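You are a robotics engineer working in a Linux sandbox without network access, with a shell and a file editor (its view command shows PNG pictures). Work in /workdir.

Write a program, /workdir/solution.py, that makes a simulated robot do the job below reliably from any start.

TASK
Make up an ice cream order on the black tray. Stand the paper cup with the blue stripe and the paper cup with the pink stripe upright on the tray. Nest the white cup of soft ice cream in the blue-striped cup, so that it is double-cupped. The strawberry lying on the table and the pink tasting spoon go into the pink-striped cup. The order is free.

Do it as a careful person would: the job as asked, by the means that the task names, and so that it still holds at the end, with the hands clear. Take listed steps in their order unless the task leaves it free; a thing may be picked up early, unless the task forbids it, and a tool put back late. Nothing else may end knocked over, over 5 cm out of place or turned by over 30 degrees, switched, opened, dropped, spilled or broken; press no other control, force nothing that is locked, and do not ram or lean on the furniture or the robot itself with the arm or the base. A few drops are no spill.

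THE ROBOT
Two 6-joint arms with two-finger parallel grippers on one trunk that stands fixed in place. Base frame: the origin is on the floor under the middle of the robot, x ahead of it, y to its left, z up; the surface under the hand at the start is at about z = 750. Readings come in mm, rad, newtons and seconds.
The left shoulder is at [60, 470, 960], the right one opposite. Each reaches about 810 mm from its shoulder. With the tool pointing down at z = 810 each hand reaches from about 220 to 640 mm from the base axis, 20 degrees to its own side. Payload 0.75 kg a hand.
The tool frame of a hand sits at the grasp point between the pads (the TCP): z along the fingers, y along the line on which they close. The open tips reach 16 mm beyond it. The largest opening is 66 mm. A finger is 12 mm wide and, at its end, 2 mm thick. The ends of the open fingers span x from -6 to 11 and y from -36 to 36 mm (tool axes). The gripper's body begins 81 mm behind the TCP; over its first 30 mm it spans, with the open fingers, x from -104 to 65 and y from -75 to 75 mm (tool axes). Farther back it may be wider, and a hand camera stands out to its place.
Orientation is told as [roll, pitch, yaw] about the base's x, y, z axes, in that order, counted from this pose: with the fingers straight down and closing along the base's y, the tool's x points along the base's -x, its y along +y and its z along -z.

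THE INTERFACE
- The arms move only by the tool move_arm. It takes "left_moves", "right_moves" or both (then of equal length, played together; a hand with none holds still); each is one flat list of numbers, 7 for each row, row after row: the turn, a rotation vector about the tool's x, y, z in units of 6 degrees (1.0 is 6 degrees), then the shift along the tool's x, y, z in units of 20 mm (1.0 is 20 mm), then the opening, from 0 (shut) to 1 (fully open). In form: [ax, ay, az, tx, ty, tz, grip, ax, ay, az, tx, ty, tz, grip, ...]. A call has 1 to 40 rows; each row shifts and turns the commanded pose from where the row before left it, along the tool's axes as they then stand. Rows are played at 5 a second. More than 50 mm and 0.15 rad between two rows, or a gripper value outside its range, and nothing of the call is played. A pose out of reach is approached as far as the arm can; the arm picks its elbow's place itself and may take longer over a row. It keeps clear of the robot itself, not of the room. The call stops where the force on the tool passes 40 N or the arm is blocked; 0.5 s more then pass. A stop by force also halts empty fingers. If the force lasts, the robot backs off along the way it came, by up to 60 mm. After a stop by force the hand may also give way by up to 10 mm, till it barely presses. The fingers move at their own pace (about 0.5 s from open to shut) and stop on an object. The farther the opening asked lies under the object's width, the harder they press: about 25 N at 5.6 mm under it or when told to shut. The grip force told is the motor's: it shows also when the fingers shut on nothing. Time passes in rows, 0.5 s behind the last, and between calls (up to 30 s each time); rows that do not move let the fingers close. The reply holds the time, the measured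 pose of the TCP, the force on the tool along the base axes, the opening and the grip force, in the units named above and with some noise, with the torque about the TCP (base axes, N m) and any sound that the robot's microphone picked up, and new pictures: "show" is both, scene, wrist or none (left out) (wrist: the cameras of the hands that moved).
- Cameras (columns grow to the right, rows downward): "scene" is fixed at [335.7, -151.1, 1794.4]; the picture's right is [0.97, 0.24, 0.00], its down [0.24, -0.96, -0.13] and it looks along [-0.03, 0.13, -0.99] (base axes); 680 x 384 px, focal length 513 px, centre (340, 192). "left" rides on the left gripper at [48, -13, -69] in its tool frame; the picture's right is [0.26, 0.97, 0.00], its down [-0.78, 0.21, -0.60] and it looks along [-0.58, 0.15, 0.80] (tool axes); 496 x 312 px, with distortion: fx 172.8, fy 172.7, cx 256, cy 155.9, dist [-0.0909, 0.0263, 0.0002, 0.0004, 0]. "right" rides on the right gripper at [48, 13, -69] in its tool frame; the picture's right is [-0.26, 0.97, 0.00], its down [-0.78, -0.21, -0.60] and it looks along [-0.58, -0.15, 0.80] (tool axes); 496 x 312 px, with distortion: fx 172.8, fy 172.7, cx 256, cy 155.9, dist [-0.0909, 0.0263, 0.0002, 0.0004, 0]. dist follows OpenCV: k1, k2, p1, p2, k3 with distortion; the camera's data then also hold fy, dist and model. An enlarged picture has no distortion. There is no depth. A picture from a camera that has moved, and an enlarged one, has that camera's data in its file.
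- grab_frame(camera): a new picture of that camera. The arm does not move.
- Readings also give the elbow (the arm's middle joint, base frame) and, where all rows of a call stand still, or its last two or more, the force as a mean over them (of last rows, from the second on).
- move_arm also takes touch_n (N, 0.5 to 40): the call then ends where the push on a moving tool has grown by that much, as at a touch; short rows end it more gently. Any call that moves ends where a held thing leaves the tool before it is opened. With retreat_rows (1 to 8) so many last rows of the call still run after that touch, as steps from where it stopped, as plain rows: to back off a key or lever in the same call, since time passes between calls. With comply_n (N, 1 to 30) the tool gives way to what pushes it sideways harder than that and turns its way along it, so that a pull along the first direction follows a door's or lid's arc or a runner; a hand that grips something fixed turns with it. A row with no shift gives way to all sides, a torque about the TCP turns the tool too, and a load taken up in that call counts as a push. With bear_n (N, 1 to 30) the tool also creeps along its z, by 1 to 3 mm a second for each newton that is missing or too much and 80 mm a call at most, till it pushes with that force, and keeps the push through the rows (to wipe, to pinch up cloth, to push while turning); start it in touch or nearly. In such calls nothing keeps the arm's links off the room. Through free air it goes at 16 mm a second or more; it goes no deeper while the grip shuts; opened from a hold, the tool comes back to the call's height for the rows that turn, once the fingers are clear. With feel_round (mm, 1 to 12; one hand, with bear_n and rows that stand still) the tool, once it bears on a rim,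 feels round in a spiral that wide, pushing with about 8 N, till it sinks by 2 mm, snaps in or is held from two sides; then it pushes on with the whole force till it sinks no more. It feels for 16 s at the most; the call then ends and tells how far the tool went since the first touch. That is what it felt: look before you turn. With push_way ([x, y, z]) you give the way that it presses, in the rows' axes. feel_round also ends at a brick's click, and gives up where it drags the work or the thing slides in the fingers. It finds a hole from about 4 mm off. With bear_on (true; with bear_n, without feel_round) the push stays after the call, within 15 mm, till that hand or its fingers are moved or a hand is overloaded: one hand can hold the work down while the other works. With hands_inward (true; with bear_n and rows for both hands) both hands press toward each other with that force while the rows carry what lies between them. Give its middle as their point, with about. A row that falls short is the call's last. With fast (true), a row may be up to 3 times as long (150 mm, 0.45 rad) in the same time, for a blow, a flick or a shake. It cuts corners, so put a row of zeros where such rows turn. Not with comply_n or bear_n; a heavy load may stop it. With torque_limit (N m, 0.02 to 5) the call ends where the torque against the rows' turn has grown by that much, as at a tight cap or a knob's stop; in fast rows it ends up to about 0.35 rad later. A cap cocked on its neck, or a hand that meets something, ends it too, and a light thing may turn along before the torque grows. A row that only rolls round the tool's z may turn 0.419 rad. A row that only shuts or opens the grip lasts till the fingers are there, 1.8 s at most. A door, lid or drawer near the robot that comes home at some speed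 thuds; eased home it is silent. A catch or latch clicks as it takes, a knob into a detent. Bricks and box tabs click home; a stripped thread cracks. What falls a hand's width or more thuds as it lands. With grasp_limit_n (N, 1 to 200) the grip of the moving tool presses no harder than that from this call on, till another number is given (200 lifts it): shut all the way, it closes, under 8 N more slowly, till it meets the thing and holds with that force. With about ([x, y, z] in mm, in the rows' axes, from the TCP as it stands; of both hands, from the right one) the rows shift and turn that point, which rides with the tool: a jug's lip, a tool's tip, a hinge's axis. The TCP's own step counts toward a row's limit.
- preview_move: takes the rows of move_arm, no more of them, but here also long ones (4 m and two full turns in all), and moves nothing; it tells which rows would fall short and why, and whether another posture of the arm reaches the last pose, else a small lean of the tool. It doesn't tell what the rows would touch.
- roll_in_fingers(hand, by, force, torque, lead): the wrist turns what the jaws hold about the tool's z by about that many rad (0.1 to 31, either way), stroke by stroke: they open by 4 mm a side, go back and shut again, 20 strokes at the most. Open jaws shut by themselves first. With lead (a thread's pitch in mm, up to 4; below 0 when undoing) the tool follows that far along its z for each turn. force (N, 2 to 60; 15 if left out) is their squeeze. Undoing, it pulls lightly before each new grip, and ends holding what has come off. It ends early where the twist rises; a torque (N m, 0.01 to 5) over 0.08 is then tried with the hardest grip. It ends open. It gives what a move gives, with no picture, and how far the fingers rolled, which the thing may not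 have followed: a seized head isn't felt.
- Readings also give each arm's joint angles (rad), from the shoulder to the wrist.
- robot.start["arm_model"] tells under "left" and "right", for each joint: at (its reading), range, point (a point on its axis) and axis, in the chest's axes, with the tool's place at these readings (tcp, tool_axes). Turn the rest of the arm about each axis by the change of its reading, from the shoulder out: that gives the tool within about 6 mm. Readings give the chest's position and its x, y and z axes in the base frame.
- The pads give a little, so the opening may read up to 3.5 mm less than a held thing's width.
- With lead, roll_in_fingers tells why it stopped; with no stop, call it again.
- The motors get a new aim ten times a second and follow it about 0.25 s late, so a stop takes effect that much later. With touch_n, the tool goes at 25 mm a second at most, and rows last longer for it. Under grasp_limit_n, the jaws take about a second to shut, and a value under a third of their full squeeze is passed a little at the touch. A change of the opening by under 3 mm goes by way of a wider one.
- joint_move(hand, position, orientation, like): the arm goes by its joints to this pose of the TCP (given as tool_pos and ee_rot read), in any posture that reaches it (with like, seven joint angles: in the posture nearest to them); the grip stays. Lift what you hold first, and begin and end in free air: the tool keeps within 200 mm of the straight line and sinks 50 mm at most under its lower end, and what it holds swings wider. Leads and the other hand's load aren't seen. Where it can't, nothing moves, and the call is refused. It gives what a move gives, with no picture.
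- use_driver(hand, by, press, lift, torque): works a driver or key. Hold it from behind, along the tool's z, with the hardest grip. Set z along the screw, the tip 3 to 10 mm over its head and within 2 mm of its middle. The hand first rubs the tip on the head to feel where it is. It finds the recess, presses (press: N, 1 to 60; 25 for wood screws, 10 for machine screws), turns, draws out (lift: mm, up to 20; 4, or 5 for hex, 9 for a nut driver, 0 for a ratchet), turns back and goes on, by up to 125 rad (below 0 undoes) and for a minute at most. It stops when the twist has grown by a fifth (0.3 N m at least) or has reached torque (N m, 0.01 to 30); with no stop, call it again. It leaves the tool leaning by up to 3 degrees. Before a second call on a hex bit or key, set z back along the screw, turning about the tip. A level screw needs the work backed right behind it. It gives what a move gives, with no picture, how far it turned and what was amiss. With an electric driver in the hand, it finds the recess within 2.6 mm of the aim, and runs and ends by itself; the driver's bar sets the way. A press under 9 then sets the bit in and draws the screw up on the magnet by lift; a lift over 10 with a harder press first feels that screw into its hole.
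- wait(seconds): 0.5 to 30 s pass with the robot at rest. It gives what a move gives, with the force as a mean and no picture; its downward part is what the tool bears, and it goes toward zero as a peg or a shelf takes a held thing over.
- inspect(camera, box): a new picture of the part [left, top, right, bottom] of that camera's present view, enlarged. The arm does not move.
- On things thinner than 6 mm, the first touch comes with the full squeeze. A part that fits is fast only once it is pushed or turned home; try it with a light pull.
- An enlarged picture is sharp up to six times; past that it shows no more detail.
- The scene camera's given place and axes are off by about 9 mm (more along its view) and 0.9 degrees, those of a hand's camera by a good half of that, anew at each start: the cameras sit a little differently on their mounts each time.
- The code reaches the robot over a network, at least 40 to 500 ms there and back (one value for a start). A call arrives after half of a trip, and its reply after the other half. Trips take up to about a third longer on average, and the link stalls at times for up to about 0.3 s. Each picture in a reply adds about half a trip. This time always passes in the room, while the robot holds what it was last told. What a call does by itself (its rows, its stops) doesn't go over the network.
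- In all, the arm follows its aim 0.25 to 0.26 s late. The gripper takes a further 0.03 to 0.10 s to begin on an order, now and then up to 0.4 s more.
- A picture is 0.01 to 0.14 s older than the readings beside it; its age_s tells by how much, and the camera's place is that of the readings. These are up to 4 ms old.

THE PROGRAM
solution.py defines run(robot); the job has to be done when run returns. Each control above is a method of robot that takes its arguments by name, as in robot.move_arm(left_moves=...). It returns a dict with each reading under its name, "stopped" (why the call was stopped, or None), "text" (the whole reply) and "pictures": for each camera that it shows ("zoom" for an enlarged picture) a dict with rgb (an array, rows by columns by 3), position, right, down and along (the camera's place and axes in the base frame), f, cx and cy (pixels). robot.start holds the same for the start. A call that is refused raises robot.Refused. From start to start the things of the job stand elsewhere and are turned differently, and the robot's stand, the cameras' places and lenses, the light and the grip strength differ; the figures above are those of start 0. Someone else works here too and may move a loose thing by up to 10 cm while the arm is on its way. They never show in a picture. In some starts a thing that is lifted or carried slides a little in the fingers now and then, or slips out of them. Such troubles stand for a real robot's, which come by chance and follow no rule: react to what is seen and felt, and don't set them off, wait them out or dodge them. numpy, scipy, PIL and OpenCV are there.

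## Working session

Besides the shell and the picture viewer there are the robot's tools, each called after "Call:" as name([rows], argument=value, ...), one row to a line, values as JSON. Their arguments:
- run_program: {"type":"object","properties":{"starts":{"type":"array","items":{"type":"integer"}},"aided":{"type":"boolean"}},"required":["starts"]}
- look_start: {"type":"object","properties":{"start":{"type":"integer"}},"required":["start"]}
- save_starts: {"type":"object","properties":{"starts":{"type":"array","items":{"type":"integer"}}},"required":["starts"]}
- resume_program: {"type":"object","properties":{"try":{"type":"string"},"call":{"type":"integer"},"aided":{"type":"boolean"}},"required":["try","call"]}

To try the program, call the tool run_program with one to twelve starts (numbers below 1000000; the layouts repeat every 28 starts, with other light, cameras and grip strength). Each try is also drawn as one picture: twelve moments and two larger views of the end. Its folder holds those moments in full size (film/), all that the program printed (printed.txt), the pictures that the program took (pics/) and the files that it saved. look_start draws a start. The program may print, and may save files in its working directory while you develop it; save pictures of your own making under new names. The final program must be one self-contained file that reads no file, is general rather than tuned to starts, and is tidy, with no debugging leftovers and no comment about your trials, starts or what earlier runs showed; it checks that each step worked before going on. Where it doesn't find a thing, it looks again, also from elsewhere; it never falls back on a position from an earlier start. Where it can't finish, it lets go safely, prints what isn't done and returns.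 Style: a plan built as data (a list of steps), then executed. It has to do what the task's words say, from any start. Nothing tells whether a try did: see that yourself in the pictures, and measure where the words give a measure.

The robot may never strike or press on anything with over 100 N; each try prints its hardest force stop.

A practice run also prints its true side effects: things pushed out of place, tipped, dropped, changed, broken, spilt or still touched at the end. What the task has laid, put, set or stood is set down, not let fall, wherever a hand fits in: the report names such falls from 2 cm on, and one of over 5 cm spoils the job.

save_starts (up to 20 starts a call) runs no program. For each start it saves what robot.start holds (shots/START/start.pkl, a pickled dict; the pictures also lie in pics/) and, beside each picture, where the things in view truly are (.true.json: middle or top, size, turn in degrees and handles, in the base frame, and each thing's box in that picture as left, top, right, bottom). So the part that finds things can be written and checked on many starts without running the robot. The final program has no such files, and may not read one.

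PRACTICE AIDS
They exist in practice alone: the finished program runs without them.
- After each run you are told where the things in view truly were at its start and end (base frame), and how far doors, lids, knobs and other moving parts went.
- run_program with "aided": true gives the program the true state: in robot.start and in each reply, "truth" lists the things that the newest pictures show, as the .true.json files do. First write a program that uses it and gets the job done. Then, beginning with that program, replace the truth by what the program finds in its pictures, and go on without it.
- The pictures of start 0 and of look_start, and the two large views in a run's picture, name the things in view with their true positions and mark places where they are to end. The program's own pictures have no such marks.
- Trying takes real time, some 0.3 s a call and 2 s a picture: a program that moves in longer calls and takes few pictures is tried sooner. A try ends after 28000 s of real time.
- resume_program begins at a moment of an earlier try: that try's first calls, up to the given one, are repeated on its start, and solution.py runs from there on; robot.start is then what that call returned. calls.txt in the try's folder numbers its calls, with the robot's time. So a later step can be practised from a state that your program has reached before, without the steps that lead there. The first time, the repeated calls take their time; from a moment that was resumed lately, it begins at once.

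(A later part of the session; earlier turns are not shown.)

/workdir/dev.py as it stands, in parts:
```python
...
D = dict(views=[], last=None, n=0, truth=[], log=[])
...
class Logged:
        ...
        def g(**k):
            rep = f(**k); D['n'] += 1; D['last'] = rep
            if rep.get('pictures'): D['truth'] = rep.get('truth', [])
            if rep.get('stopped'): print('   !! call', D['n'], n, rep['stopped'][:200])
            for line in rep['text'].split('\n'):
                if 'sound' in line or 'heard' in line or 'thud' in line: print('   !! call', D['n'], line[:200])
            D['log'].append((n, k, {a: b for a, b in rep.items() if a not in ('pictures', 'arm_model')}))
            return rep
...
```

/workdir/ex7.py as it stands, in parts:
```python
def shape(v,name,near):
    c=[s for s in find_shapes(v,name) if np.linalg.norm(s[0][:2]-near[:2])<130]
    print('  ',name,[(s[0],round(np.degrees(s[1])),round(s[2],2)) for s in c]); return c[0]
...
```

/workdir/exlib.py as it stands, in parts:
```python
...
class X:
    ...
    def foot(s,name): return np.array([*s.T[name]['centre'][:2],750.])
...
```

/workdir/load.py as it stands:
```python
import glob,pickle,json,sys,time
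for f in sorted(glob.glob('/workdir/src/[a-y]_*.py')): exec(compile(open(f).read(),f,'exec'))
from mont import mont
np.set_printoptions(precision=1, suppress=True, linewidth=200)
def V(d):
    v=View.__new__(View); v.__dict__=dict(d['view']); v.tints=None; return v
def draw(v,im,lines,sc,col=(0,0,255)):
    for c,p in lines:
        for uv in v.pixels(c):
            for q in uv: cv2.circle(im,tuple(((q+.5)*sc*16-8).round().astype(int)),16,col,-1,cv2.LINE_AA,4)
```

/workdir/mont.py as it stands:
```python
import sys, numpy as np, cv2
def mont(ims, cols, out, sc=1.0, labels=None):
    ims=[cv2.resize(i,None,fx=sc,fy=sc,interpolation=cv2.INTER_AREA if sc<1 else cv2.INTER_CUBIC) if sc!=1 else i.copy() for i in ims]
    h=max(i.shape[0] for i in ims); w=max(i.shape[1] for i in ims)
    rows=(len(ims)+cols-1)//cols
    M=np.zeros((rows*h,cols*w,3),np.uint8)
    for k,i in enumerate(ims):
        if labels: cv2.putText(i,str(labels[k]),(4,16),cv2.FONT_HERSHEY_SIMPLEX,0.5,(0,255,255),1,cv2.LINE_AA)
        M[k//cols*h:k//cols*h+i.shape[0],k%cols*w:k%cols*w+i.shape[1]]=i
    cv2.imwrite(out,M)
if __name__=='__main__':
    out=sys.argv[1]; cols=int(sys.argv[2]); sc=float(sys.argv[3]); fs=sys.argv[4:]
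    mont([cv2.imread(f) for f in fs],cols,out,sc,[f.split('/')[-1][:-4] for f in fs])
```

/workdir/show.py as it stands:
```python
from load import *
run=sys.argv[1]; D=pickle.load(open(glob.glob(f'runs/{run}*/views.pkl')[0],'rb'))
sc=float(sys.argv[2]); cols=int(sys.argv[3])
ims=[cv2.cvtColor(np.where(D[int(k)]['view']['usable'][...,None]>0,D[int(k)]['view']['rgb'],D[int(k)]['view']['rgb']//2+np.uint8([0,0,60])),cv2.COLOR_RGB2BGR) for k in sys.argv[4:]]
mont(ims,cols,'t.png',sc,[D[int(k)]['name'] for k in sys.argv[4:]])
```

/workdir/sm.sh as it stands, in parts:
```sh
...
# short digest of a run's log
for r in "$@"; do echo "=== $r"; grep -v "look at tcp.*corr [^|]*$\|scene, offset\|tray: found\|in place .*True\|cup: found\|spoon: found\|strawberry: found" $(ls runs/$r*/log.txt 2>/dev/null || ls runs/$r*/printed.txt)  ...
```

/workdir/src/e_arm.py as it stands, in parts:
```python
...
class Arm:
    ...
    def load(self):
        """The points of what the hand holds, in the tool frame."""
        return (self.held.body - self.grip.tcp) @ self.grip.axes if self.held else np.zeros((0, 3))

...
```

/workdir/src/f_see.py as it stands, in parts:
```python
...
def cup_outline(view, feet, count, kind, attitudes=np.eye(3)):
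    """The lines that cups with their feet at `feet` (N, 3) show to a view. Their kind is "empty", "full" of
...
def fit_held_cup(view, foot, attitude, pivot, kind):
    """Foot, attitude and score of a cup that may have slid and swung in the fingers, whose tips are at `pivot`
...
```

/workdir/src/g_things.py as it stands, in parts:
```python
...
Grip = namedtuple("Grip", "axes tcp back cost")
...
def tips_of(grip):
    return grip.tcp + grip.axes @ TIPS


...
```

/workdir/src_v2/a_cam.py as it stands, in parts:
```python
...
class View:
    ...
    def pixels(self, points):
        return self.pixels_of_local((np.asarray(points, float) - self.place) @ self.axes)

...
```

Call:
run_program(starts=[1,17,143,152], aided=true)

```text
start 1: the program ran to its end; ended at 371 s after 175 calls; force stops 0; side effects: none; picture: runs/023_start1/film.png
truly, at the start (base frame, mm): blue striped paper cup middle [300.0, -61.0, 786.0], turned 7.0 degrees; serving tray middle [594.0, -58.0, 758.0], turned 93.0 degrees; small white ice cream cup middle [351.0, -241.0, 804.0], turned -35.0 degrees; pink striped paper cup middle [416.0, 267.0, 786.0], turned -104.0 degrees; strawberry middle [684.0, 205.0, 765.0], turned 6.0 degrees; tasting spoon middle [411.0, 159.0, 752.0], turned -40.0 degrees; marker pen middle [500.0, -270.0, 759.0], turned -85.0 degrees; data lead plug middle [578.0, -315.0, 753.0], turned -165.0 degrees
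truly, at the end (base frame, mm): blue striped paper cup middle [636.0, -82.0, 790.0], turned -102.0 degrees; serving tray middle [594.0, -58.0, 758.0], turned 93.0 degrees; small white ice cream cup middle [636.0, -82.0, 834.0], turned 74.0 degrees; pink striped paper cup middle [525.0, -31.0, 790.0], turned 13.0 degrees; strawberry middle [517.0, -29.0, 780.0], turned 105.0 degrees; tasting spoon middle [519.0, -19.0, 804.0], turned -18.0 degrees; sundae bowl middle [290.0, -620.0, 773.0], turned -90.0 degrees; paper cup middle [505.0, 590.0, 786.0], turned -40.0 degrees; kitchen scale tare button middle [464.0, -695.0, 769.0], slid to -0.0 (shut 0.0, open 2.0); sundae bowl middle [290.0, -755.0, 773.0], turned -90.0 degrees; paper cup middle [510.0, 690.0, 786.0], turned -90.0 degrees; kitchen scale middle [550.0, -640.0, 759.0], turned -90.0 degrees; green striped paper cup middle [615.0, 590.0, 786.0], turned 160.0 degrees; marker pen middle [500.0, -270.0, 759.0], turned -85.0 degrees; data lead plug middle [606.0, -502.0, 753.0], turned -140.0 degrees; tasting spoon middle [621.0, 453.0, 752.0], turned -89.0 degrees
truly, parts that move: kitchen scale tare button slides from 0 (shut) to 2 (open) mm: -0 at the start, -0 to -0 on the way, -0 at the end; dial turns from 0 (shut) to 355 (open) degrees: 0 at the start, 0 to 0 on the way, 0 at the end
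wall 665 calls 175

start 17: the program ran to its end; ended at 392 s after 174 calls; force stops 0; side effects: none; picture: runs/023_start17/film.png
truly, at the start (base frame, mm): blue striped paper cup middle [267.0, -94.0, 786.0], turned 31.0 degrees; serving tray middle [596.0, -36.0, 758.0], turned -99.0 degrees; small white ice cream cup middle [381.0, -78.0, 804.0], turned -139.0 degrees; pink striped paper cup middle [378.0, 265.0, 786.0], turned -86.0 degrees; strawberry middle [577.0, 183.0, 765.0], turned 175.0 degrees; tasting spoon middle [279.0, 30.0, 752.0], turned 29.0 degrees; marker pen middle [500.0, -270.0, 759.0], turned -85.0 degrees; data lead plug middle [578.0, -315.0, 753.0], turned -165.0 degrees
truly, at the end (base frame, mm): blue striped paper cup middle [630.0, -74.0, 790.0], turned -8.0 degrees; serving tray middle [596.0, -36.0, 758.0], turned -99.0 degrees; small white ice cream cup middle [630.0, -74.0, 833.0], turned -91.0 degrees; pink striped paper cup middle [527.0, -7.0, 790.0], turned 158.0 degrees; strawberry middle [525.0, -11.0, 773.0], turned 119.0 degrees; tasting spoon middle [535.0, -18.0, 804.0], turned 76.0 degrees; sundae bowl middle [290.0, -620.0, 773.0], turned -90.0 degrees; paper cup middle [505.0, 590.0, 786.0], turned -40.0 degrees; kitchen scale tare button middle [464.0, -695.0, 769.0], slid to -0.0 (shut 0.0, open 2.0); sundae bowl middle [290.0, -755.0, 773.0], turned -90.0 degrees; paper cup middle [510.0, 690.0, 786.0], turned -90.0 degrees; kitchen scale middle [550.0, -640.0, 759.0], turned -90.0 degrees; green striped paper cup middle [615.0, 590.0, 786.0], turned 160.0 degrees; marker pen middle [500.0, -270.0, 759.0], turned -85.0 degrees; data lead plug middle [606.0, -502.0, 753.0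], turned -140.0 degrees; tasting spoon middle [621.0, 453.0, 752.0], turned -89.0 degrees
truly, parts that move: kitchen scale tare button slides from 0 (shut) to 2 (open) mm: -0 at the start, -0 to -0 on the way, -0 at the end; dial turns from 0 (shut) to 355 (open) degrees: 0 at the start, 0 to 0 on the way, 0 at the end
wall 684 calls 174

start 143: the program ran to its end; ended at 360 s after 157 calls; force stops 0; side effects: none; picture: runs/023_start143/film.png
truly, at the start (base frame, mm): blue striped paper cup middle [269.0, -112.0, 786.0], turned 49.0 degrees; serving tray middle [440.0, -80.0, 758.0], turned 0.0 degrees; small white ice cream cup middle [236.0, -359.0, 804.0], turned 33.0 degrees; pink striped paper cup middle [341.0, 196.0, 786.0], turned 147.0 degrees; strawberry middle [579.0, -6.0, 765.0], turned -35.0 degrees; tasting spoon middle [272.0, 35.0, 752.0], turned 117.0 degrees; marker pen middle [450.0, -320.0, 759.0], turned -85.0 degrees; data lead plug middle [528.0, -365.0, 753.0], turned -165.0 degrees
truly, at the end (base frame, mm): blue striped paper cup middle [425.0, -165.0, 790.0], turned 13.0 degrees; serving tray middle [440.0, -80.0, 758.0], turned 0.0 degrees; small white ice cream cup middle [425.0, -165.0, 833.0], turned -2.0 degrees; pink striped paper cup middle [436.0, -8.0, 790.0], turned -30.0 degrees; strawberry middle [444.0, -9.0, 778.0], turned 111.0 degrees; tasting spoon middle [428.0, 3.0, 804.0], turned -100.0 degrees; paper cup middle [455.0, 540.0, 786.0], turned -40.0 degrees; sundae bowl middle [240.0, -670.0, 773.0], turned -90.0 degrees; marker pen middle [450.0, -320.0, 759.0], turned -85.0 degrees; green striped paper cup middle [565.0, 540.0, 786.0], turned 160.0 degrees; kitchen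 scale tare button middle [414.0, -745.0, 769.0], slid to -0.0 (shut 0.0, open 2.0); data lead plug middle [556.0, -552.0, 753.0], turned -140.0 degrees; kitchen scale middle [500.0, -690.0, 759.0], turned -90.0 degrees; data lead plug middle [528.0, -365.0, 753.0], turned -165.0 degrees; paper cup middle [570.0, 640.0, 786.0], turned 110.0 degrees; sundae bowl middle [240.0, -805.0, 773.0], turned -90.0 degrees
truly, parts that move: kitchen scale tare button slides from 0 (shut) to 2 (open) mm: -0 at the start, -0 to -0 on the way, -0 at the end
wall 631 calls 157

start 152: the program ran to its end; ended at 422 s after 178 calls; force stops 0; side effects: none; picture: runs/023_start152/film.png
truly, at the start (base frame, mm): blue striped paper cup middle [229.0, -146.0, 786.0], turned -52.0 degrees; serving tray middle [472.0, -69.0, 758.0], turned -84.0 degrees; small white ice cream cup middle [393.0, -311.0, 804.0], turned 158.0 degrees; pink striped paper cup middle [311.0, 147.0, 786.0], turned -63.0 degrees; strawberry middle [532.0, 109.0, 765.0], turned -82.0 degrees; tasting spoon middle [265.0, -45.0, 752.0], turned -153.0 degrees; marker pen middle [500.0, -320.0, 759.0], turned -85.0 degrees; data lead plug middle [578.0, -365.0, 753.0], turned -165.0 degrees
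truly, at the end (base frame, mm): blue striped paper cup middle [511.0, -67.0, 790.0], turned -143.0 degrees; serving tray middle [472.0, -69.0, 758.0], turned -84.0 degrees; small white ice cream cup middle [511.0, -67.0, 833.0], turned -44.0 degrees; pink striped paper cup middle [402.0, -51.0, 790.0], turned 169.0 degrees; strawberry middle [401.0, -44.0, 779.0], turned -166.0 degrees; tasting spoon middle [390.0, -57.0, 804.0], turned -17.0 degrees; sundae bowl middle [290.0, -670.0, 773.0], turned -90.0 degrees; paper cup middle [505.0, 540.0, 786.0], turned -40.0 degrees; paper cup middle [510.0, 640.0, 786.0], turned -90.0 degrees; marker pen middle [500.0, -320.0, 759.0], turned -85.0 degrees; green striped paper cup middle [615.0, 540.0, 786.0], turned 160.0 degrees; kitchen scale tare button middle [464.0, -745.0, 769.0], slid to -0.0 (shut 0.0, open 2.0); sundae bowl middle [290.0, -805.0, 773.0], turned -90.0 degrees; data lead plug middle [578.0, -365.0, 753.0], turned -165.0 degrees; kitchen scale middle [550.0, -690.0, 759.0], turned -90.0 degrees; data lead plug middle [606.0, -552.0, 753.0], turned -140.0 degrees
truly, parts that move: kitchen scale tare button slides from 0 (shut) to 2 (open) mm: -0 at the start, -0 to -0 on the way, -0 at the end
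Trying again: the spoon didn't end up where it should.
wall 705 calls 178
```

```bash
cd /workdir; for r in runs/023*; do echo "== $r"; grep "STEP\|holds .* cup\|!!\|Trying\|NOT FOUND\|False\|settle\|fingers [0-9]*: opening" $r/log.txt | grep -v "fingers \(24\|26\|46\|66\)" | sed 's/; the commanded pose is now.*//; s/move_arm stopped in //; s/tcp \[[^]]*\]//; s/  */ /g' | cut -c1-170; done
```

```text
== runs/023_start1
STEP right blue cup -> tray [ 36. -26. 0.] (call 11, t 32.6)
 c20 fingers 0: opening 5.5 squeeze 13.2 tilt 40 stretch 508
 [7 c22] holds blue cup: True s0.89 d[ 7.5 0.2 -0.3] r[ 2. -8.] refit [2. 2. 1.] turn 8 op 5.5 sq 13.4 model-true [-2. 4.7 -1.9] tilt 2 vs 9
 white cup: NOT FOUND [] true [351.0, -241.0, 804.0] tilt 0 z [750.0, 858.0]
 [9 c25] holds blue cup: True s0.94 d[ 1.1 1.3 -0.6] r[ 1. -2.] refit [0. 0. 0.] turn 0 op 5.6 sq 13.3 model-true [-4.2 1.6 -3.5] tilt 10 vs 0
STEP right white cup -> blue cup [ 0. 0. 26.] (call 32, t 94.2)
 c44 fingers 57: opening 62.7 squeeze 10.7 tilt 55 stretch 477
 [14 c46] holds white cup: True s0.44 d[ 1.9 0.5 -0.3] r[1. 1.] refit [0. 0. 0.] turn 0 op 62.7 sq 11.2 model-true [-3.7 4.4 1.1] tilt 0 vs 0
 c52 settle(3) [-1.4 -2.8 -8. ] -> [-1.2 0.8 -1.9]
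 [17 c53] holds white cup: True s0.58 d[ 1.6 0.7 -0.2] r[1. 1.] refit [0. 0. 0.] turn 0 op 62.7 sq 11.1 model-true [-5.2 0.6 0.7] tilt 0 vs 1
 in place blue cup: False (array([-3.1, -4.6, 0.8]), 0.69) [-0.9 5.8]
 [20 c60] holds white cup: True s0.62 d[ 1.2 0.7 -0.6] r[0. 2.] refit [0. 0. 0.] turn 0 op 62.7 sq 10.9 model-true [-5.4 1. -0.3] tilt 0 vs 0
 c65 fingers 59: opening 61.7 squeeze 13.7 tilt 55 stretch 527
STEP left spoon -> pink cup [ 0. 0. 26.] (call 70, t 164.0)
 c96 fingers 21: opening 20.7 squeeze 0.1 tilt 55 stretch 474
STEP left strawberry -> pink cup [ 0. 0. 26.] (call 99, t 222.3)
 c111 fingers 0: opening 31.3 squeeze 5.5 tilt 37 stretch 556
 pink cup: NOT FOUND [0.21, 0.2, 0.2] true [414.0, 267.0, 786.0] tilt 0 z [750.0, 821.0]
 c122 fingers 36: opening 36.3 squeeze 0.0 tilt 0 stretch 411
STEP left pink cup -> tray [-72. 26. 0.] (call 125, t 267.5)
 c134 fingers 0: opening 6.0 squeeze 11.9 tilt 39 stretch 511
 [41 c136] holds pink cup: True s0.86 d[-6.4 5.8 0.3] r[6. 5.] refit [-0.2 2. 4.5] turn 8 op 5.7 sq 9.8 model-true [-7.8 0.2 -3. ] tilt 7 vs 8
 [43 c140] holds pink cup: True s0.90 d[-7.3 1.6 -0.9] r[1. 6.] refit [-0.2 0.1 2.5] turn 6 op 5.1 sq 12.4 model-true [-5.2 -6. -6.2] tilt 5 vs 6
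 [44 c142] holds pink cup: True s0.92 d[0.3 0.4 0.3] r[ 0. -0.] refit [0. 0. 0.] turn 0 op 5.0 sq 11.2 model-true [-6.9 -6.5 -6.3] tilt 4 vs 0
 in place tray: False None [ 2. -2.6]
 c146 settle(3) [-3.5 1.1 -1.5] -> [-1.5 2.1 -7.5]
 [46 c147] holds pink cup: True s0.91 d[0. 0.4 0.2] r[ 0. -0.] refit [0. 0. 0.] turn 0 op 5.0 sq 11.8 model-true [-6.5 -5.6 -7.8] tilt 5 vs 1
 in place tray: False None [-6. -3.2]
 [48 c152] holds pink cup: True s0.89 d[0.4 0.1 0.7] r[ 0. -0.] refit [0. 0. 0.] turn 0 op 4.9 sq 10.8 model-true [-7.1 -5.9 -7. ] tilt 4 vs 0
 c159 settle(3) [ 1.7 -2.5 7.8] -> [-1.6 -0.2 0.4]
 spoon: NOT FOUND [] true [519.0, -19.0, 804.0] tilt 119 z [755.0, 853.0]
 strawberry: NOT FOUND [] true [517.0, -29.0, 780.0] tilt 74 z [755.0, 804.0]
== runs/023_start143
 cup: NOT FOUND [] true [269.0, -112.0, 786.0] tilt 0 z [750.0, 821.0]
STEP left spoon -> pink cup [ 0. 0. 26.] (call 11, t 34.1)
 in place pink cup: False (array([-5.6, -5.6, 0. ]), 0.0) [-2.7 7.8]
 in place pink cup: False (array([-5.6, -5.6, 0. ]), 0.0) [-3. 8.]
 c44 fingers 21: opening 20.9 squeeze 0.1 tilt 67 stretch 457
STEP left strawberry -> pink cup [ 0. 0. 26.] (call 47, t 120.5)
 c56 fingers 0: opening 31.8 squeeze 4.6 tilt 44 stretch 562
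 pink cup: NOT FOUND [0.3, 0.21, 0.2] true [341.0, 196.0, 786.0] tilt 0 z [750.0, 821.0]
 c67 fingers 37: opening 37.2 squeeze 0.0 tilt 0 stretch 402
STEP left pink cup -> tray [72. 0. 0.] (call 70, t 167.6)
 c79 fingers 0: opening 3.6 squeeze 10.3 tilt 17 stretch 470
 [26 c81] holds pink cup: True s0.89 d[-7. 1.6 0.4] r[3. 7.] refit [-1.2 1.4 1. ] turn 7 op 3.6 sq 10.5 model-true [-5.8 4.2 -0.1] tilt 2 vs 7
 [28 c84] holds pink cup: True s0.94 d[-2.6 -0.2 0.5] r[-0. 2.] refit [0. 0. 0.] turn 0 op 3.6 sq 10.7 model-true [-0.6 10.2 -0.3] tilt 6 vs 0
STEP right blue cup -> tray [-72. 0. 0.] (call 91, t 210.1)
 c104 fingers 0: opening 2.8 squeeze 11.7 tilt 9 stretch 415
 [33 c106] holds blue cup: True s0.41 d[10.4 5.3 1.6] r[ 6. -8.] refit [-1.3 2.3 2.8] turn 10 op 2.8 sq 11.5 model-true [-0.7 17.5 1.7] tilt 2 vs 10
 white cup: NOT FOUND [] true [236.0, -359.0, 804.0] tilt 0 z [750.0, 858.0]
 [35 c109] holds blue cup: True s0.72 d[-0.7 0.1 -4.4] r[-1. -0.] refit [ 0.8 -1.2 3.9] turn 1 op 2.9 sq 10.9 model-true [ 1.9 15. -3.7] tilt 9 vs 1
 [36 c111] holds blue cup: True s0.79 d[-0. 0.7 -2.2] r[-0. 0.] refit [0. 0. 0.] turn 0 op 2.9 sq 11.6 model-true [ 2.2 14.9 -3.4] tilt 9 vs 0
STEP right white cup -> blue cup [ 0. 0. 26.] (call 118, t 262.3)
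 c127 fingers 57: opening 62.2 squeeze 9.6 tilt 55 stretch 290
 [41 c129] holds white cup: True s0.58 d[1.3 0.2 1.6] r[0. 0.] refit [0. 0. 0.] turn 0 op 62.2 sq 9.7 model-true [-3.2 11.2 -1. ] tilt 0 vs 1
 [44 c134] holds white cup: True s0.41 d[ 0.7 -0.3 3. ] r[-0. -1.] refit [ 0.5 0. -2.9] turn 1 op 61.9 sq 9.5 model-true [-2.6 11.1 2.5] tilt 1 vs 1
 [45 c137] holds white cup: True s0.51 d[-0.7 0.6 -0.4] r[2. 0.] refit [0. 0. 0.] turn 0 op 61.9 sq 9.6 model-true [-2.8 11.2 1.6] tilt 2 vs 0
 spoon: NOT FOUND [] true [428.0, 3.0, 804.0] tilt 116 z [754.0, 854.0]
 strawberry: NOT FOUND [] true [444.0, -9.0, 778.0] tilt 46 z [750.0, 807.0]
== runs/023_start152
 cup: NOT FOUND [0.3] true [311.0, 147.0, 786.0] tilt 0 z [750.0, 821.0]
STEP right spoon -> pink cup [ 0. 0. 26.] (call 11, t 34.7)
 blue cup: NOT FOUND [0.27, 0.18] true [229.0, -146.0, 786.0] tilt 0 z [750.0, 821.0]
 in place pink cup: False (array([-5.6, -5.6, 0. ]), 0.0) [ -6.4 -11.4]
 in place pink cup: False (array([-5.6, -5.6, 0. ]), 0.0) [ -6. -12.5]
 c41 fingers 22: opening 21.2 squeeze 0.1 tilt 67 stretch 525
Trying again: the spoon didn't end up where it should.
 spoon: NOT FOUND [] true [310.0, 168.0, 803.0] tilt 69 z [752.0, 855.0]
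 cup: NOT FOUND [] true [311.0, 147.0, 786.0] tilt 0 z [750.0, 821.0]
STEP left strawberry -> pink cup [ 0. 0. 26.] (call 54, t 140.5)
 c65 fingers 0: opening 31.4 squeeze 5.2 tilt 26 stretch 521
 c76 fingers 36: opening 36.3 squeeze 0.1 tilt 0 stretch 424
STEP left pink cup -> tray [-72. 26. 0.] (call 79, t 194.1)
 c90 fingers 0: opening 4.1 squeeze 13.1 tilt 28 stretch 478
 [31 c92] holds pink cup: True s0.75 d[-3.2 8.8 0.4] r[9. 2.] refit [0.3 2.5 5.8] turn 9 op 4.2 sq 13.7 model-true [-0.8 -7.7 -3.5] tilt 4 vs 9
 [33 c96] holds pink cup: True s0.87 d[ 0. 0. -0.1] r[0. 0.] refit [0. 0. 0.] turn 0 op 4.1 sq 13.6 model-true [ -7.7 -12.1 -3.9] tilt 5 vs 0
STEP right blue cup -> tray [ 36. -26. 0.] (call 107, t 239.8)
 c117 fingers 0: opening 3.4 squeeze 13.4 tilt 16 stretch 366
 [38 c119] holds blue cup: True s0.45 d[3.3 2.5 2.9] r[4. 0.] refit [-3.5 2.1 -0.5] turn 4 op 3.5 sq 13.7 model-true [ -6.6 -11.7 -0.2] tilt 2 vs 4
 [40 c122] holds blue cup: True s0.50 d[ 0. -0.4 -0. ] r[-0. -0.] refit [0. 0. 0.] turn 0 op 3.5 sq 13.4 model-true [-2.5 -8.4 1.8] tilt 2 vs 0
STEP right white cup -> blue cup [ 0. 0. 26.] (call 130, t 291.1)
 c139 fingers 57: opening 61.8 squeeze 10.6 tilt 55 stretch 424
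 [45 c141] holds white cup: True s0.32 d[ 3.3 -0.3 3.8] r[-0. 1.] refit [-4.7 -0. -4.1] turn 1 op 61.8 sq 10.9 model-true [ -3.1 -16.6 2.4] tilt 1 vs 2
 [48 c150] holds white cup: True s0.48 d[-1.1 -0.5 -0.6] r[-1. 0.] refit [0. 0. 0.] turn 0 op 61.8 sq 11.1 model-true [-3.6 -7.6 6.3] tilt 0 vs 0
 in place blue cup: False (array([-4.3, -3.7, 0.2]), 0.43) [4. 0.7]
 blue cup: NOT FOUND [0.47, 0.2, 0.15] true [505.0, -89.0, 790.0] tilt 0 z [754.0, 825.0]
 [52 c157] holds white cup: True s0.48 d[-2.3 0.3 0.4] r[0. 2.] refit [0. 0. 0.] turn 0 op 61.3 sq 9.5 model-true [-3.3 -8.5 6.4] tilt 2 vs 0
 in place blue cup: False (array([-2.5, -5.6, 0.5]), 0.45) [2.9 2.3]
 spoon: NOT FOUND [] true [390.0, -57.0, 804.0] tilt 114 z [754.0, 855.0]
 strawberry: NOT FOUND [] true [401.0, -44.0, 779.0] tilt 61 z [751.0, 807.0]
== runs/023_start17
 cup: NOT FOUND [] true [267.0, -94.0, 786.0] tilt 0 z [750.0, 821.0]
STEP left spoon -> pink cup [ 0. 0. 26.] (call 11, t 31.9)
 in place pink cup: False (array([-5.6, -5.6, 0. ]), 0.0) [ 0.6 -5.4]
 in place pink cup: False (array([-5.6, -5.6, 0. ]), 0.0) [ 1. -5.5]
 c42 fingers 21: opening 21.2 squeeze 0.2 tilt 67 stretch 449
STEP left strawberry -> pink cup [ 0. 0. 26.] (call 45, t 121.8)
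 c55 settle(1.5) [-0.1 2.5 -1.3] -> [-1.6 1.5 -0.7]
 c57 fingers 0: opening 31.6 squeeze 6.1 tilt 19 stretch 514
 pink cup: NOT FOUND [0.3, 0.18, 0.17] true [378.0, 265.0, 786.0] tilt 0 z [750.0, 821.0]
 c68 fingers 37: opening 36.1 squeeze 0.0 tilt 1 stretch 379
STEP left pink cup -> tray [-72. 26. 0.] (call 71, t 168.3)
 c82 fingers 0: opening 4.6 squeeze 14.3 tilt 28 stretch 463
 [26 c84] holds pink cup: True s0.90 d[-12.2 1.5 -0.1] r[ 3. 12.] refit [-2.3 2. 2. ] turn 12 op 4.6 sq 14.2 model-true [-2.8 -8.9 -2.8] tilt 2 vs 13
 [28 c87] holds pink cup: True s0.96 d[ 1.1 0.2 -0.7] r[ 0. -1.] refit [0. 0. 0.] turn 0 op 4.6 sq 13.9 model-true [ 1.8 -1.8 -2.1] tilt 12 vs 0
STEP right blue cup -> tray [ 36. -26. 0.] (call 97, t 212.8)
 c109 fingers 0: opening 5.7 squeeze 13.7 tilt 40 stretch 338
 [33 c111] holds blue cup: True s0.84 d[ 0.1 5.4 -2.5] r[6. 2.] refit [-2.8 2.7 6.3] turn 7 op 5.5 sq 13.0 model-true [-2.9 0.3 -3.4] tilt 4 vs 7
 [35 c114] holds blue cup: True s0.93 d[ 1.1 2.3 -0.5] r[ 2. -1.] refit [0. 0. 0.] turn 0 op 5.5 sq 12.4 model-true [ 1.7 -1.4 -4.6] tilt 5 vs 0
STEP right white cup -> blue cup [ 0. 0. 26.] (call 124, t 271.8)
 c135 fingers 57: opening 62.7 squeeze 9.2 tilt 55 stretch 507
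 [40 c137] holds white cup: True s0.58 d[-1.5 -0.2 2.3] r[-0. 2.] refit [0. 0. 0.] turn 0 op 62.5 sq 10.4 model-true [ 3.1 -2.8 0. ] tilt 1 vs 1
 [43 c143] holds white cup: True s0.45 d[-1.5 -1. 2.4] r[-1. 3.] refit [0. 0. 0.] turn 0 op 62.5 sq 9.5 model-true [ 3.4 -1.3 -1.3] tilt 1 vs 0
 in place blue cup: False (array([ 3.3, -0.5, -0.6]), 0.15) [ 4.7 -1.1]
 [46 c149] holds white cup: True s0.46 d[-1. 0. 1.8] r[0. 1.] refit [0. 0. 0.] turn 0 op 62.5 sq 9.6 model-true [ 3.3 -0.8 -1.5] tilt 1 vs 0
 in place blue cup: False (array([ 3.4, 1.1, -0.7]), 0.13) [ 5. -1.3]
 c154 settle(1.5) [-1.8 -0. -2.6] -> [-0.7 -0.4 -3. ]
 c156 fingers 59: opening 60.7 squeeze 8.9 tilt 55 stretch 534
 spoon: NOT FOUND [] true [535.0, -18.0, 804.0] tilt 112 z [754.0, 855.0]
 strawberry: NOT FOUND [] true [525.0, -11.0, 773.0] tilt 0 z [758.0, 787.0]
```

```bash
cd /workdir && cat > hf2.py <<'E'
from load import *
ims=[];names=[]
for a in sys.argv[3:]:
    run,ks=a.split(':'); D=pickle.load(open(sorted(glob.glob(f'runs/*{run}/views.pkl'))[-1],'rb'))
    for k in ks.split(','):
        d=D[int(k)]; v=V(d); g=Grip(*d['grip']); tcp,axes=d['pose']; att=axes@g.axes.T; foot=tcp-att@g.tcp; kind='full' if 'white' in d['held'] else 'empty'
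        f,a,s=fit_held_cup(v,foot,att,tips_of(g),kind); sc=float(sys.argv[1])
        im=cv2.resize(cv2.cvtColor(v.rgb,cv2.COLOR_RGB2BGR),None,fx=sc,fy=sc,interpolation=cv2.INTER_CUBIC)
        draw(v,im,cup_outline(v,f[None],40,kind,a[None]),sc); draw(v,im,cup_outline(v,foot[None],40,kind,att[None]),sc,(0,255,0))
        c=v.pixels(f+50*a[:,2])*sc; x0=int(np.clip(c[0]-110*sc,0,im.shape[1]-220*sc)); y0=int(np.clip(c[1]-100*sc,0,im.shape[0]-200*sc))
        ims.append(im[y0:y0+int(200*sc),x0:x0+int(220*sc)]); names.append(run+' '+d['name']+f' {s:.2f}')
mont(ims,int(sys.argv[2]),'t.png',1,names)
E
python3 hf2.py 2.2 3 start1:7,41 start143:26,33 start152:31,38 start17:26,33 start152:45
```

```text
(no output)
```

View /workdir/t.png

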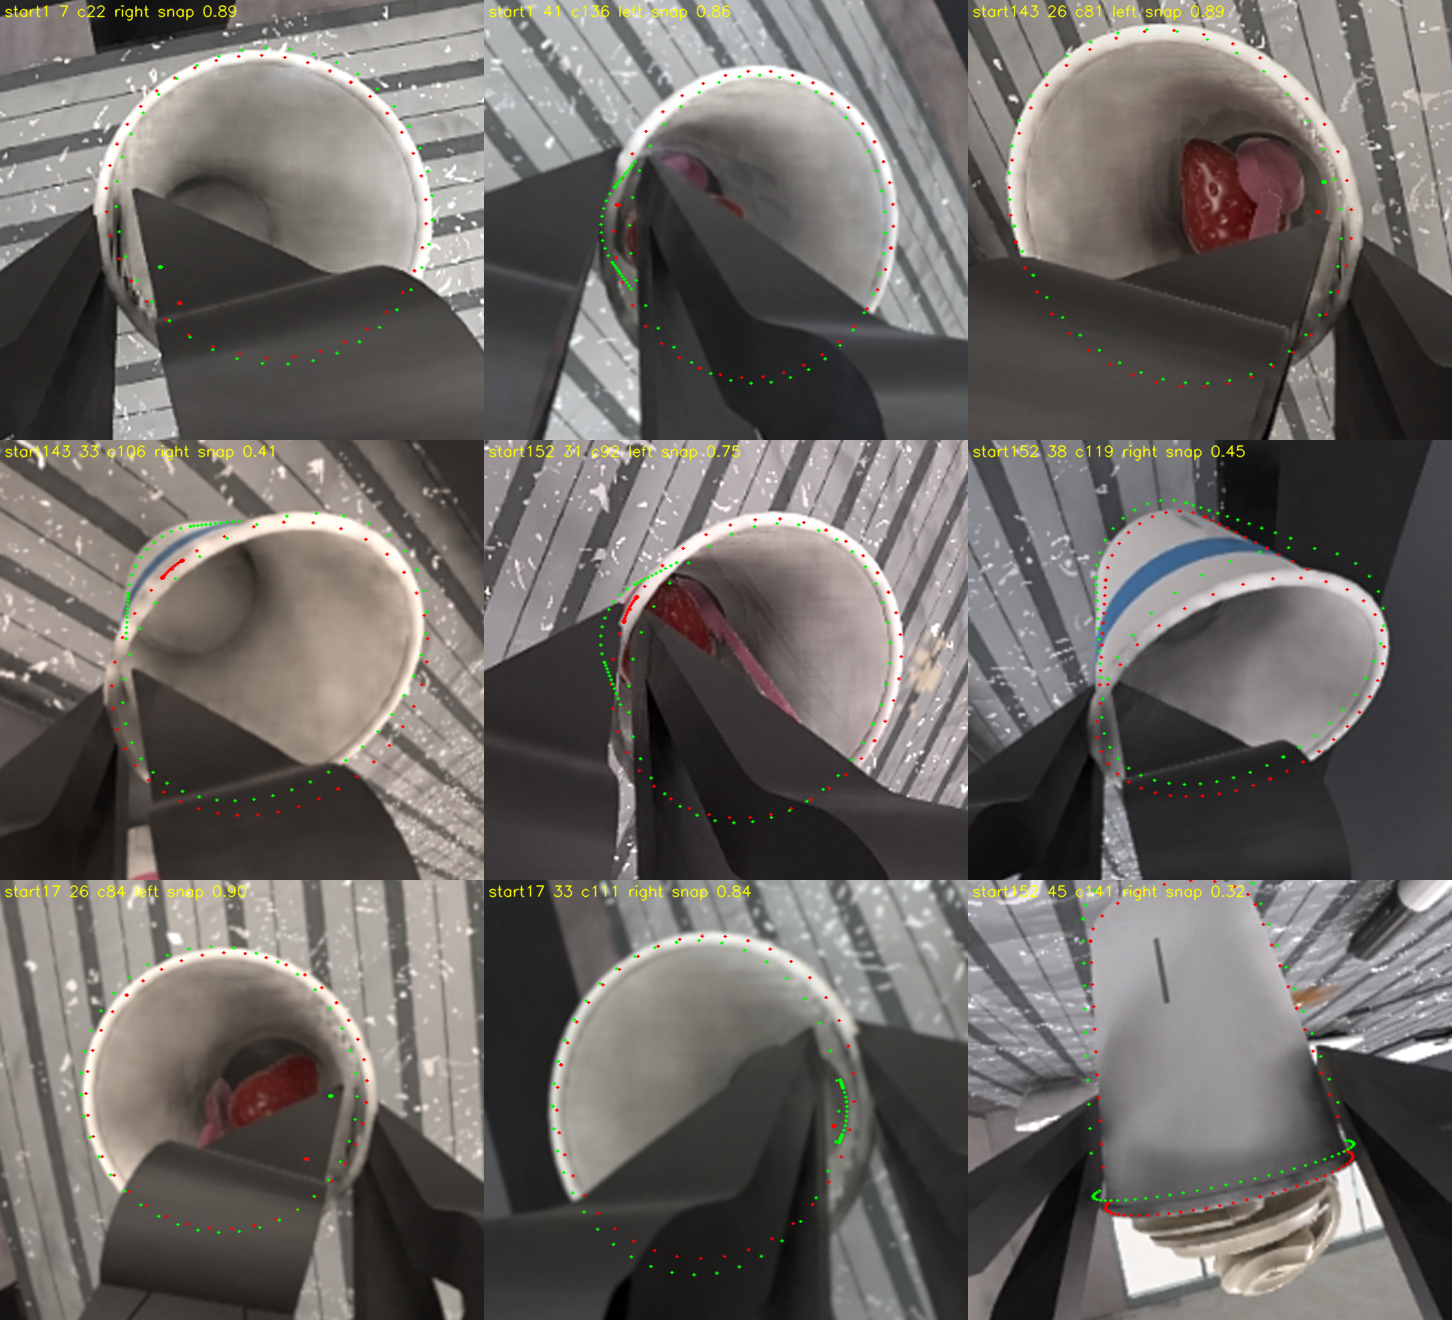

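```bash
cd /workdir && sed -n '/STEP right white/,/SURVEY/p' runs/023_start152/log.txt | sed 's/  */ /g' | cut -c1-210; sed -n '/STEP left pink/,/SURVEY/p' runs/023_start1/log.txt | sed 's/  */ /g' | cut -c1-180; python3 show.py 023_start152 0.8 4 46 47 49 50 51 53 54 55
```

```text
STEP right white cup -> blue cup [ 0. 0. 26.] (call 130, t 291.1)
 c132 fingers 66: opening 65.6 squeeze 0.1 tcp [ 498.2 -172.5 902.6] tilt 15 stretch 507
 [43 c134] right look at tcp [ 368.5 -275.5 899. ] corr [-0.3 0.3 -0.5]
 white cup: found [0.61] [ 388.1 -324.1 750. ] in table moved 4.3 err [ -4.9 -13.1]
 [44 c136] right look at tcp [ 368.5 -269.4 808.7] corr [-0.1 0.7 -0.6]
 in place white cup: True (array([-3.9, 1.7, 2.4]), 0.73) [ -4.9 -13.1]
 c139 fingers 57: opening 61.8 squeeze 10.6 tcp [ 385.1 -315.8 809.9] tilt 55 stretch 424
 [45 c141] holds white cup: True s0.32 d[ 3.3 -0.3 3.8] r[-0. 1.] refit [-4.7 -0. -4.1] turn 1 op 61.8 sq 10.9 tcp [ 383.3 -315.8 843.2] model-true [ -3.1 -16.6 2.4] tilt 1 vs 2
 [46 c142] scene, offset -8.945980374914232
 [47 c146] right look at tcp [ 367.8 -260.5 987.1] corr [-0.5 -1.1 -1.4] | held white cup model-true [-3.3 -7.8 4.6] tilt 1 op 61.8 sq 11.1
 blue cup: found [0.75] [509. -88.3 754. ] in tray moved 12.2 err [4. 0.7]
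 [48 c150] holds white cup: True s0.48 d[-1.1 -0.5 -0.6] r[-1. 0.] refit [0. 0. 0.] turn 0 op 61.8 sq 11.1 tcp [ 507.5 -101.3 896.8] model-true [-3.6 -7.6 6.3] tilt 0 vs 0
 [49 c151] right look at tcp [ 508.2 -101.3 897.4] corr [ 0.7 -0. 0.6] | held white cup model-true [-3.9 -7.7 5.9] tilt 1 op 61.8 sq 11.1
 in place blue cup: False (array([-4.3, -3.7, 0.2]), 0.43) [4. 0.7]
 [50 c153] right look at tcp [ 430.1 -176.4 879.6] NOT LEVELLED | held white cup model-true [-4.4 -7.4 6.1] tilt 0 op 61.8 sq 10.5
 blue cup: NOT FOUND [0.47, 0.2, 0.15] true [505.0, -89.0, 790.0] tilt 0 z [754.0, 825.0]
 [51 c155] right look at tcp [ 422.9 -198.5 890.8] NOT LEVELLED | held white cup model-true [-4.8 -7.6 6.2] tilt 0 op 61.8 sq 11.0
 blue cup: found [0.49] [507.9 -86.7 754. ] in tray moved 2.0 err [2.9 2.3]
 [52 c157] holds white cup: True s0.48 d[-2.3 0.3 0.4] r[0. 2.] refit [0. 0. 0.] turn 0 op 61.3 sq 9.5 tcp [ 505.8 -100.1 898.9] model-true [-3.3 -8.5 6.4] tilt 2 vs 0
 [53 c158] right look at tcp [505.7 -99.8 897.5] corr [-0.1 0.3 -1.4] | held white cup model-true [-3.4 -8.1 5. ] tilt 2 op 61.3 sq 9.8
 in place blue cup: False (array([-2.5, -5.6, 0.5]), 0.45) [2.9 2.3]
 c162 fingers 66: opening 65.9 squeeze 0.0 tcp [ 508.2 -100. 840.9] tilt 57 stretch 500
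 [54 c165] right look at tcp [ 523.8 -222.7 936.2] corr [-0.1 -0.3 0.5]
 white cup: found [0.72] [508.3 -63.7 780. ] in blue cup moved 23.6 err [-2.7 3.3] true [511.0, -67.0, 833.0] tilt 0 z [779.0, 887.0]
SURVEY (call 165)
STEP left pink cup -> tray [-72. 26. 0.] (call 125, t 267.5)
 c127 fingers 24: opening 24.3 squeeze 0.0 tcp [429.2 277. 887.6] tilt 0 stretch 432
 [39 c129] left look at tcp [468. 276.9 911.6] corr [0.2 0.2 0.5]
 pink cup: found [0.89] [410.5 265.7 750. ] in table moved 0.7 err [-3.5 -1.3]
 [40 c131] left look at tcp [437.3 243.6 860.7] corr [ 0.4 0. -0.2]
 in place pink cup: True (array([ 0. , -0.2, 0.2]), 0.93) [-3.5 -1.3]
 c134 fingers 0: opening 6.0 squeeze 11.9 tcp [437.6 243.2 818.3] tilt 39 stretch 511
 [41 c136] holds pink cup: True s0.86 d[-6.4 5.8 0.3] r[6. 5.] refit [-0.2 2. 4.5] turn 8 op 5.7 sq 9.8 tcp [437.7 243.3 854.9] model-true [-7.8 0.2 -3. ] tilt 7 vs 8
 [42 c137] scene, offset -7.611937318635867
 [43 c140] holds pink cup: True s0.90 d[-7.3 1.6 -0.9] r[1. 6.] refit [-0.2 0.1 2.5] turn 6 op 5.1 sq 12.4 tcp [526. -9.8 858.1] model-true [-5.2 -6. -6.2] tilt 5 vs 6
 [44 c142] holds pink cup: True s0.92 d[0.3 0.4 0.3] r[ 0. -0.] refit [0. 0. 0.] turn 0 op 5.0 sq 11.2 tcp [525.6 -10. 864.3] model-true [-6.9 -6.5 -6.3] tilt 4 vs 0
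 [45 c143] scene, offset -7.611937318635867
 tray: found 0.74 [596. -60.6 754. ] in None moved 8.7 err [ 2. -2.6] yaw err -2
 in place tray: False None [ 2. -2.6]
 c146 settle(3) [-3.5 1.1 -1.5] -> [-1.5 2.1 -7.5]
 [46 c147] holds pink cup: True s0.91 d[0. 0.4 0.2] r[ 0. -0.] refit [0. 0. 0.] turn 0 op 5.0 sq 11.8 tcp [534.2 -3.8 855.2] model-true [-6.5 -5.6 -7.8] tilt 5 vs 1
 [47 c148] scene, offset -7.611937318635867
 tray: found 0.8 [588. -61.2 754. ] in None moved 8.0 err [-6. -3.2] yaw err -0
 in place tray: False None [-6. -3.2]
 [48 c152] holds pink cup: True s0.89 d[0.4 0.1 0.7] r[ 0. -0.] refit [0. 0. 0.] turn 0 op 4.9 sq 10.8 tcp [527.4 -9.4 861.5] model-true [-7.1 -5.9 -7. ] tilt 4 vs 0
 [49 c153] scene, offset -7.611937318635867
 tray: found 0.74 [595.6 -60.6 754. ] in None moved 7.6 err [ 1.6 -2.6] yaw err -2
 in place tray: True None [ 1.6 -2.6]
 c157 fingers 24: opening 23.9 squeeze 0.1 tcp [528.9 -10.4 839.5] tilt 28 stretch 581
 c159 settle(3) [ 1.7 -2.5 7.8] -> [-1.6 -0.2 0.4]
 [50 c162] left look at tcp [480.4 39.9 902. ] corr [ 0.8 1.1 -0.1]
 pink cup: found [0.85] [518.3 -31.1 754. ] in tray moved 8.1 err [-6.7 -0.1]
SURVEY (call 162)
```

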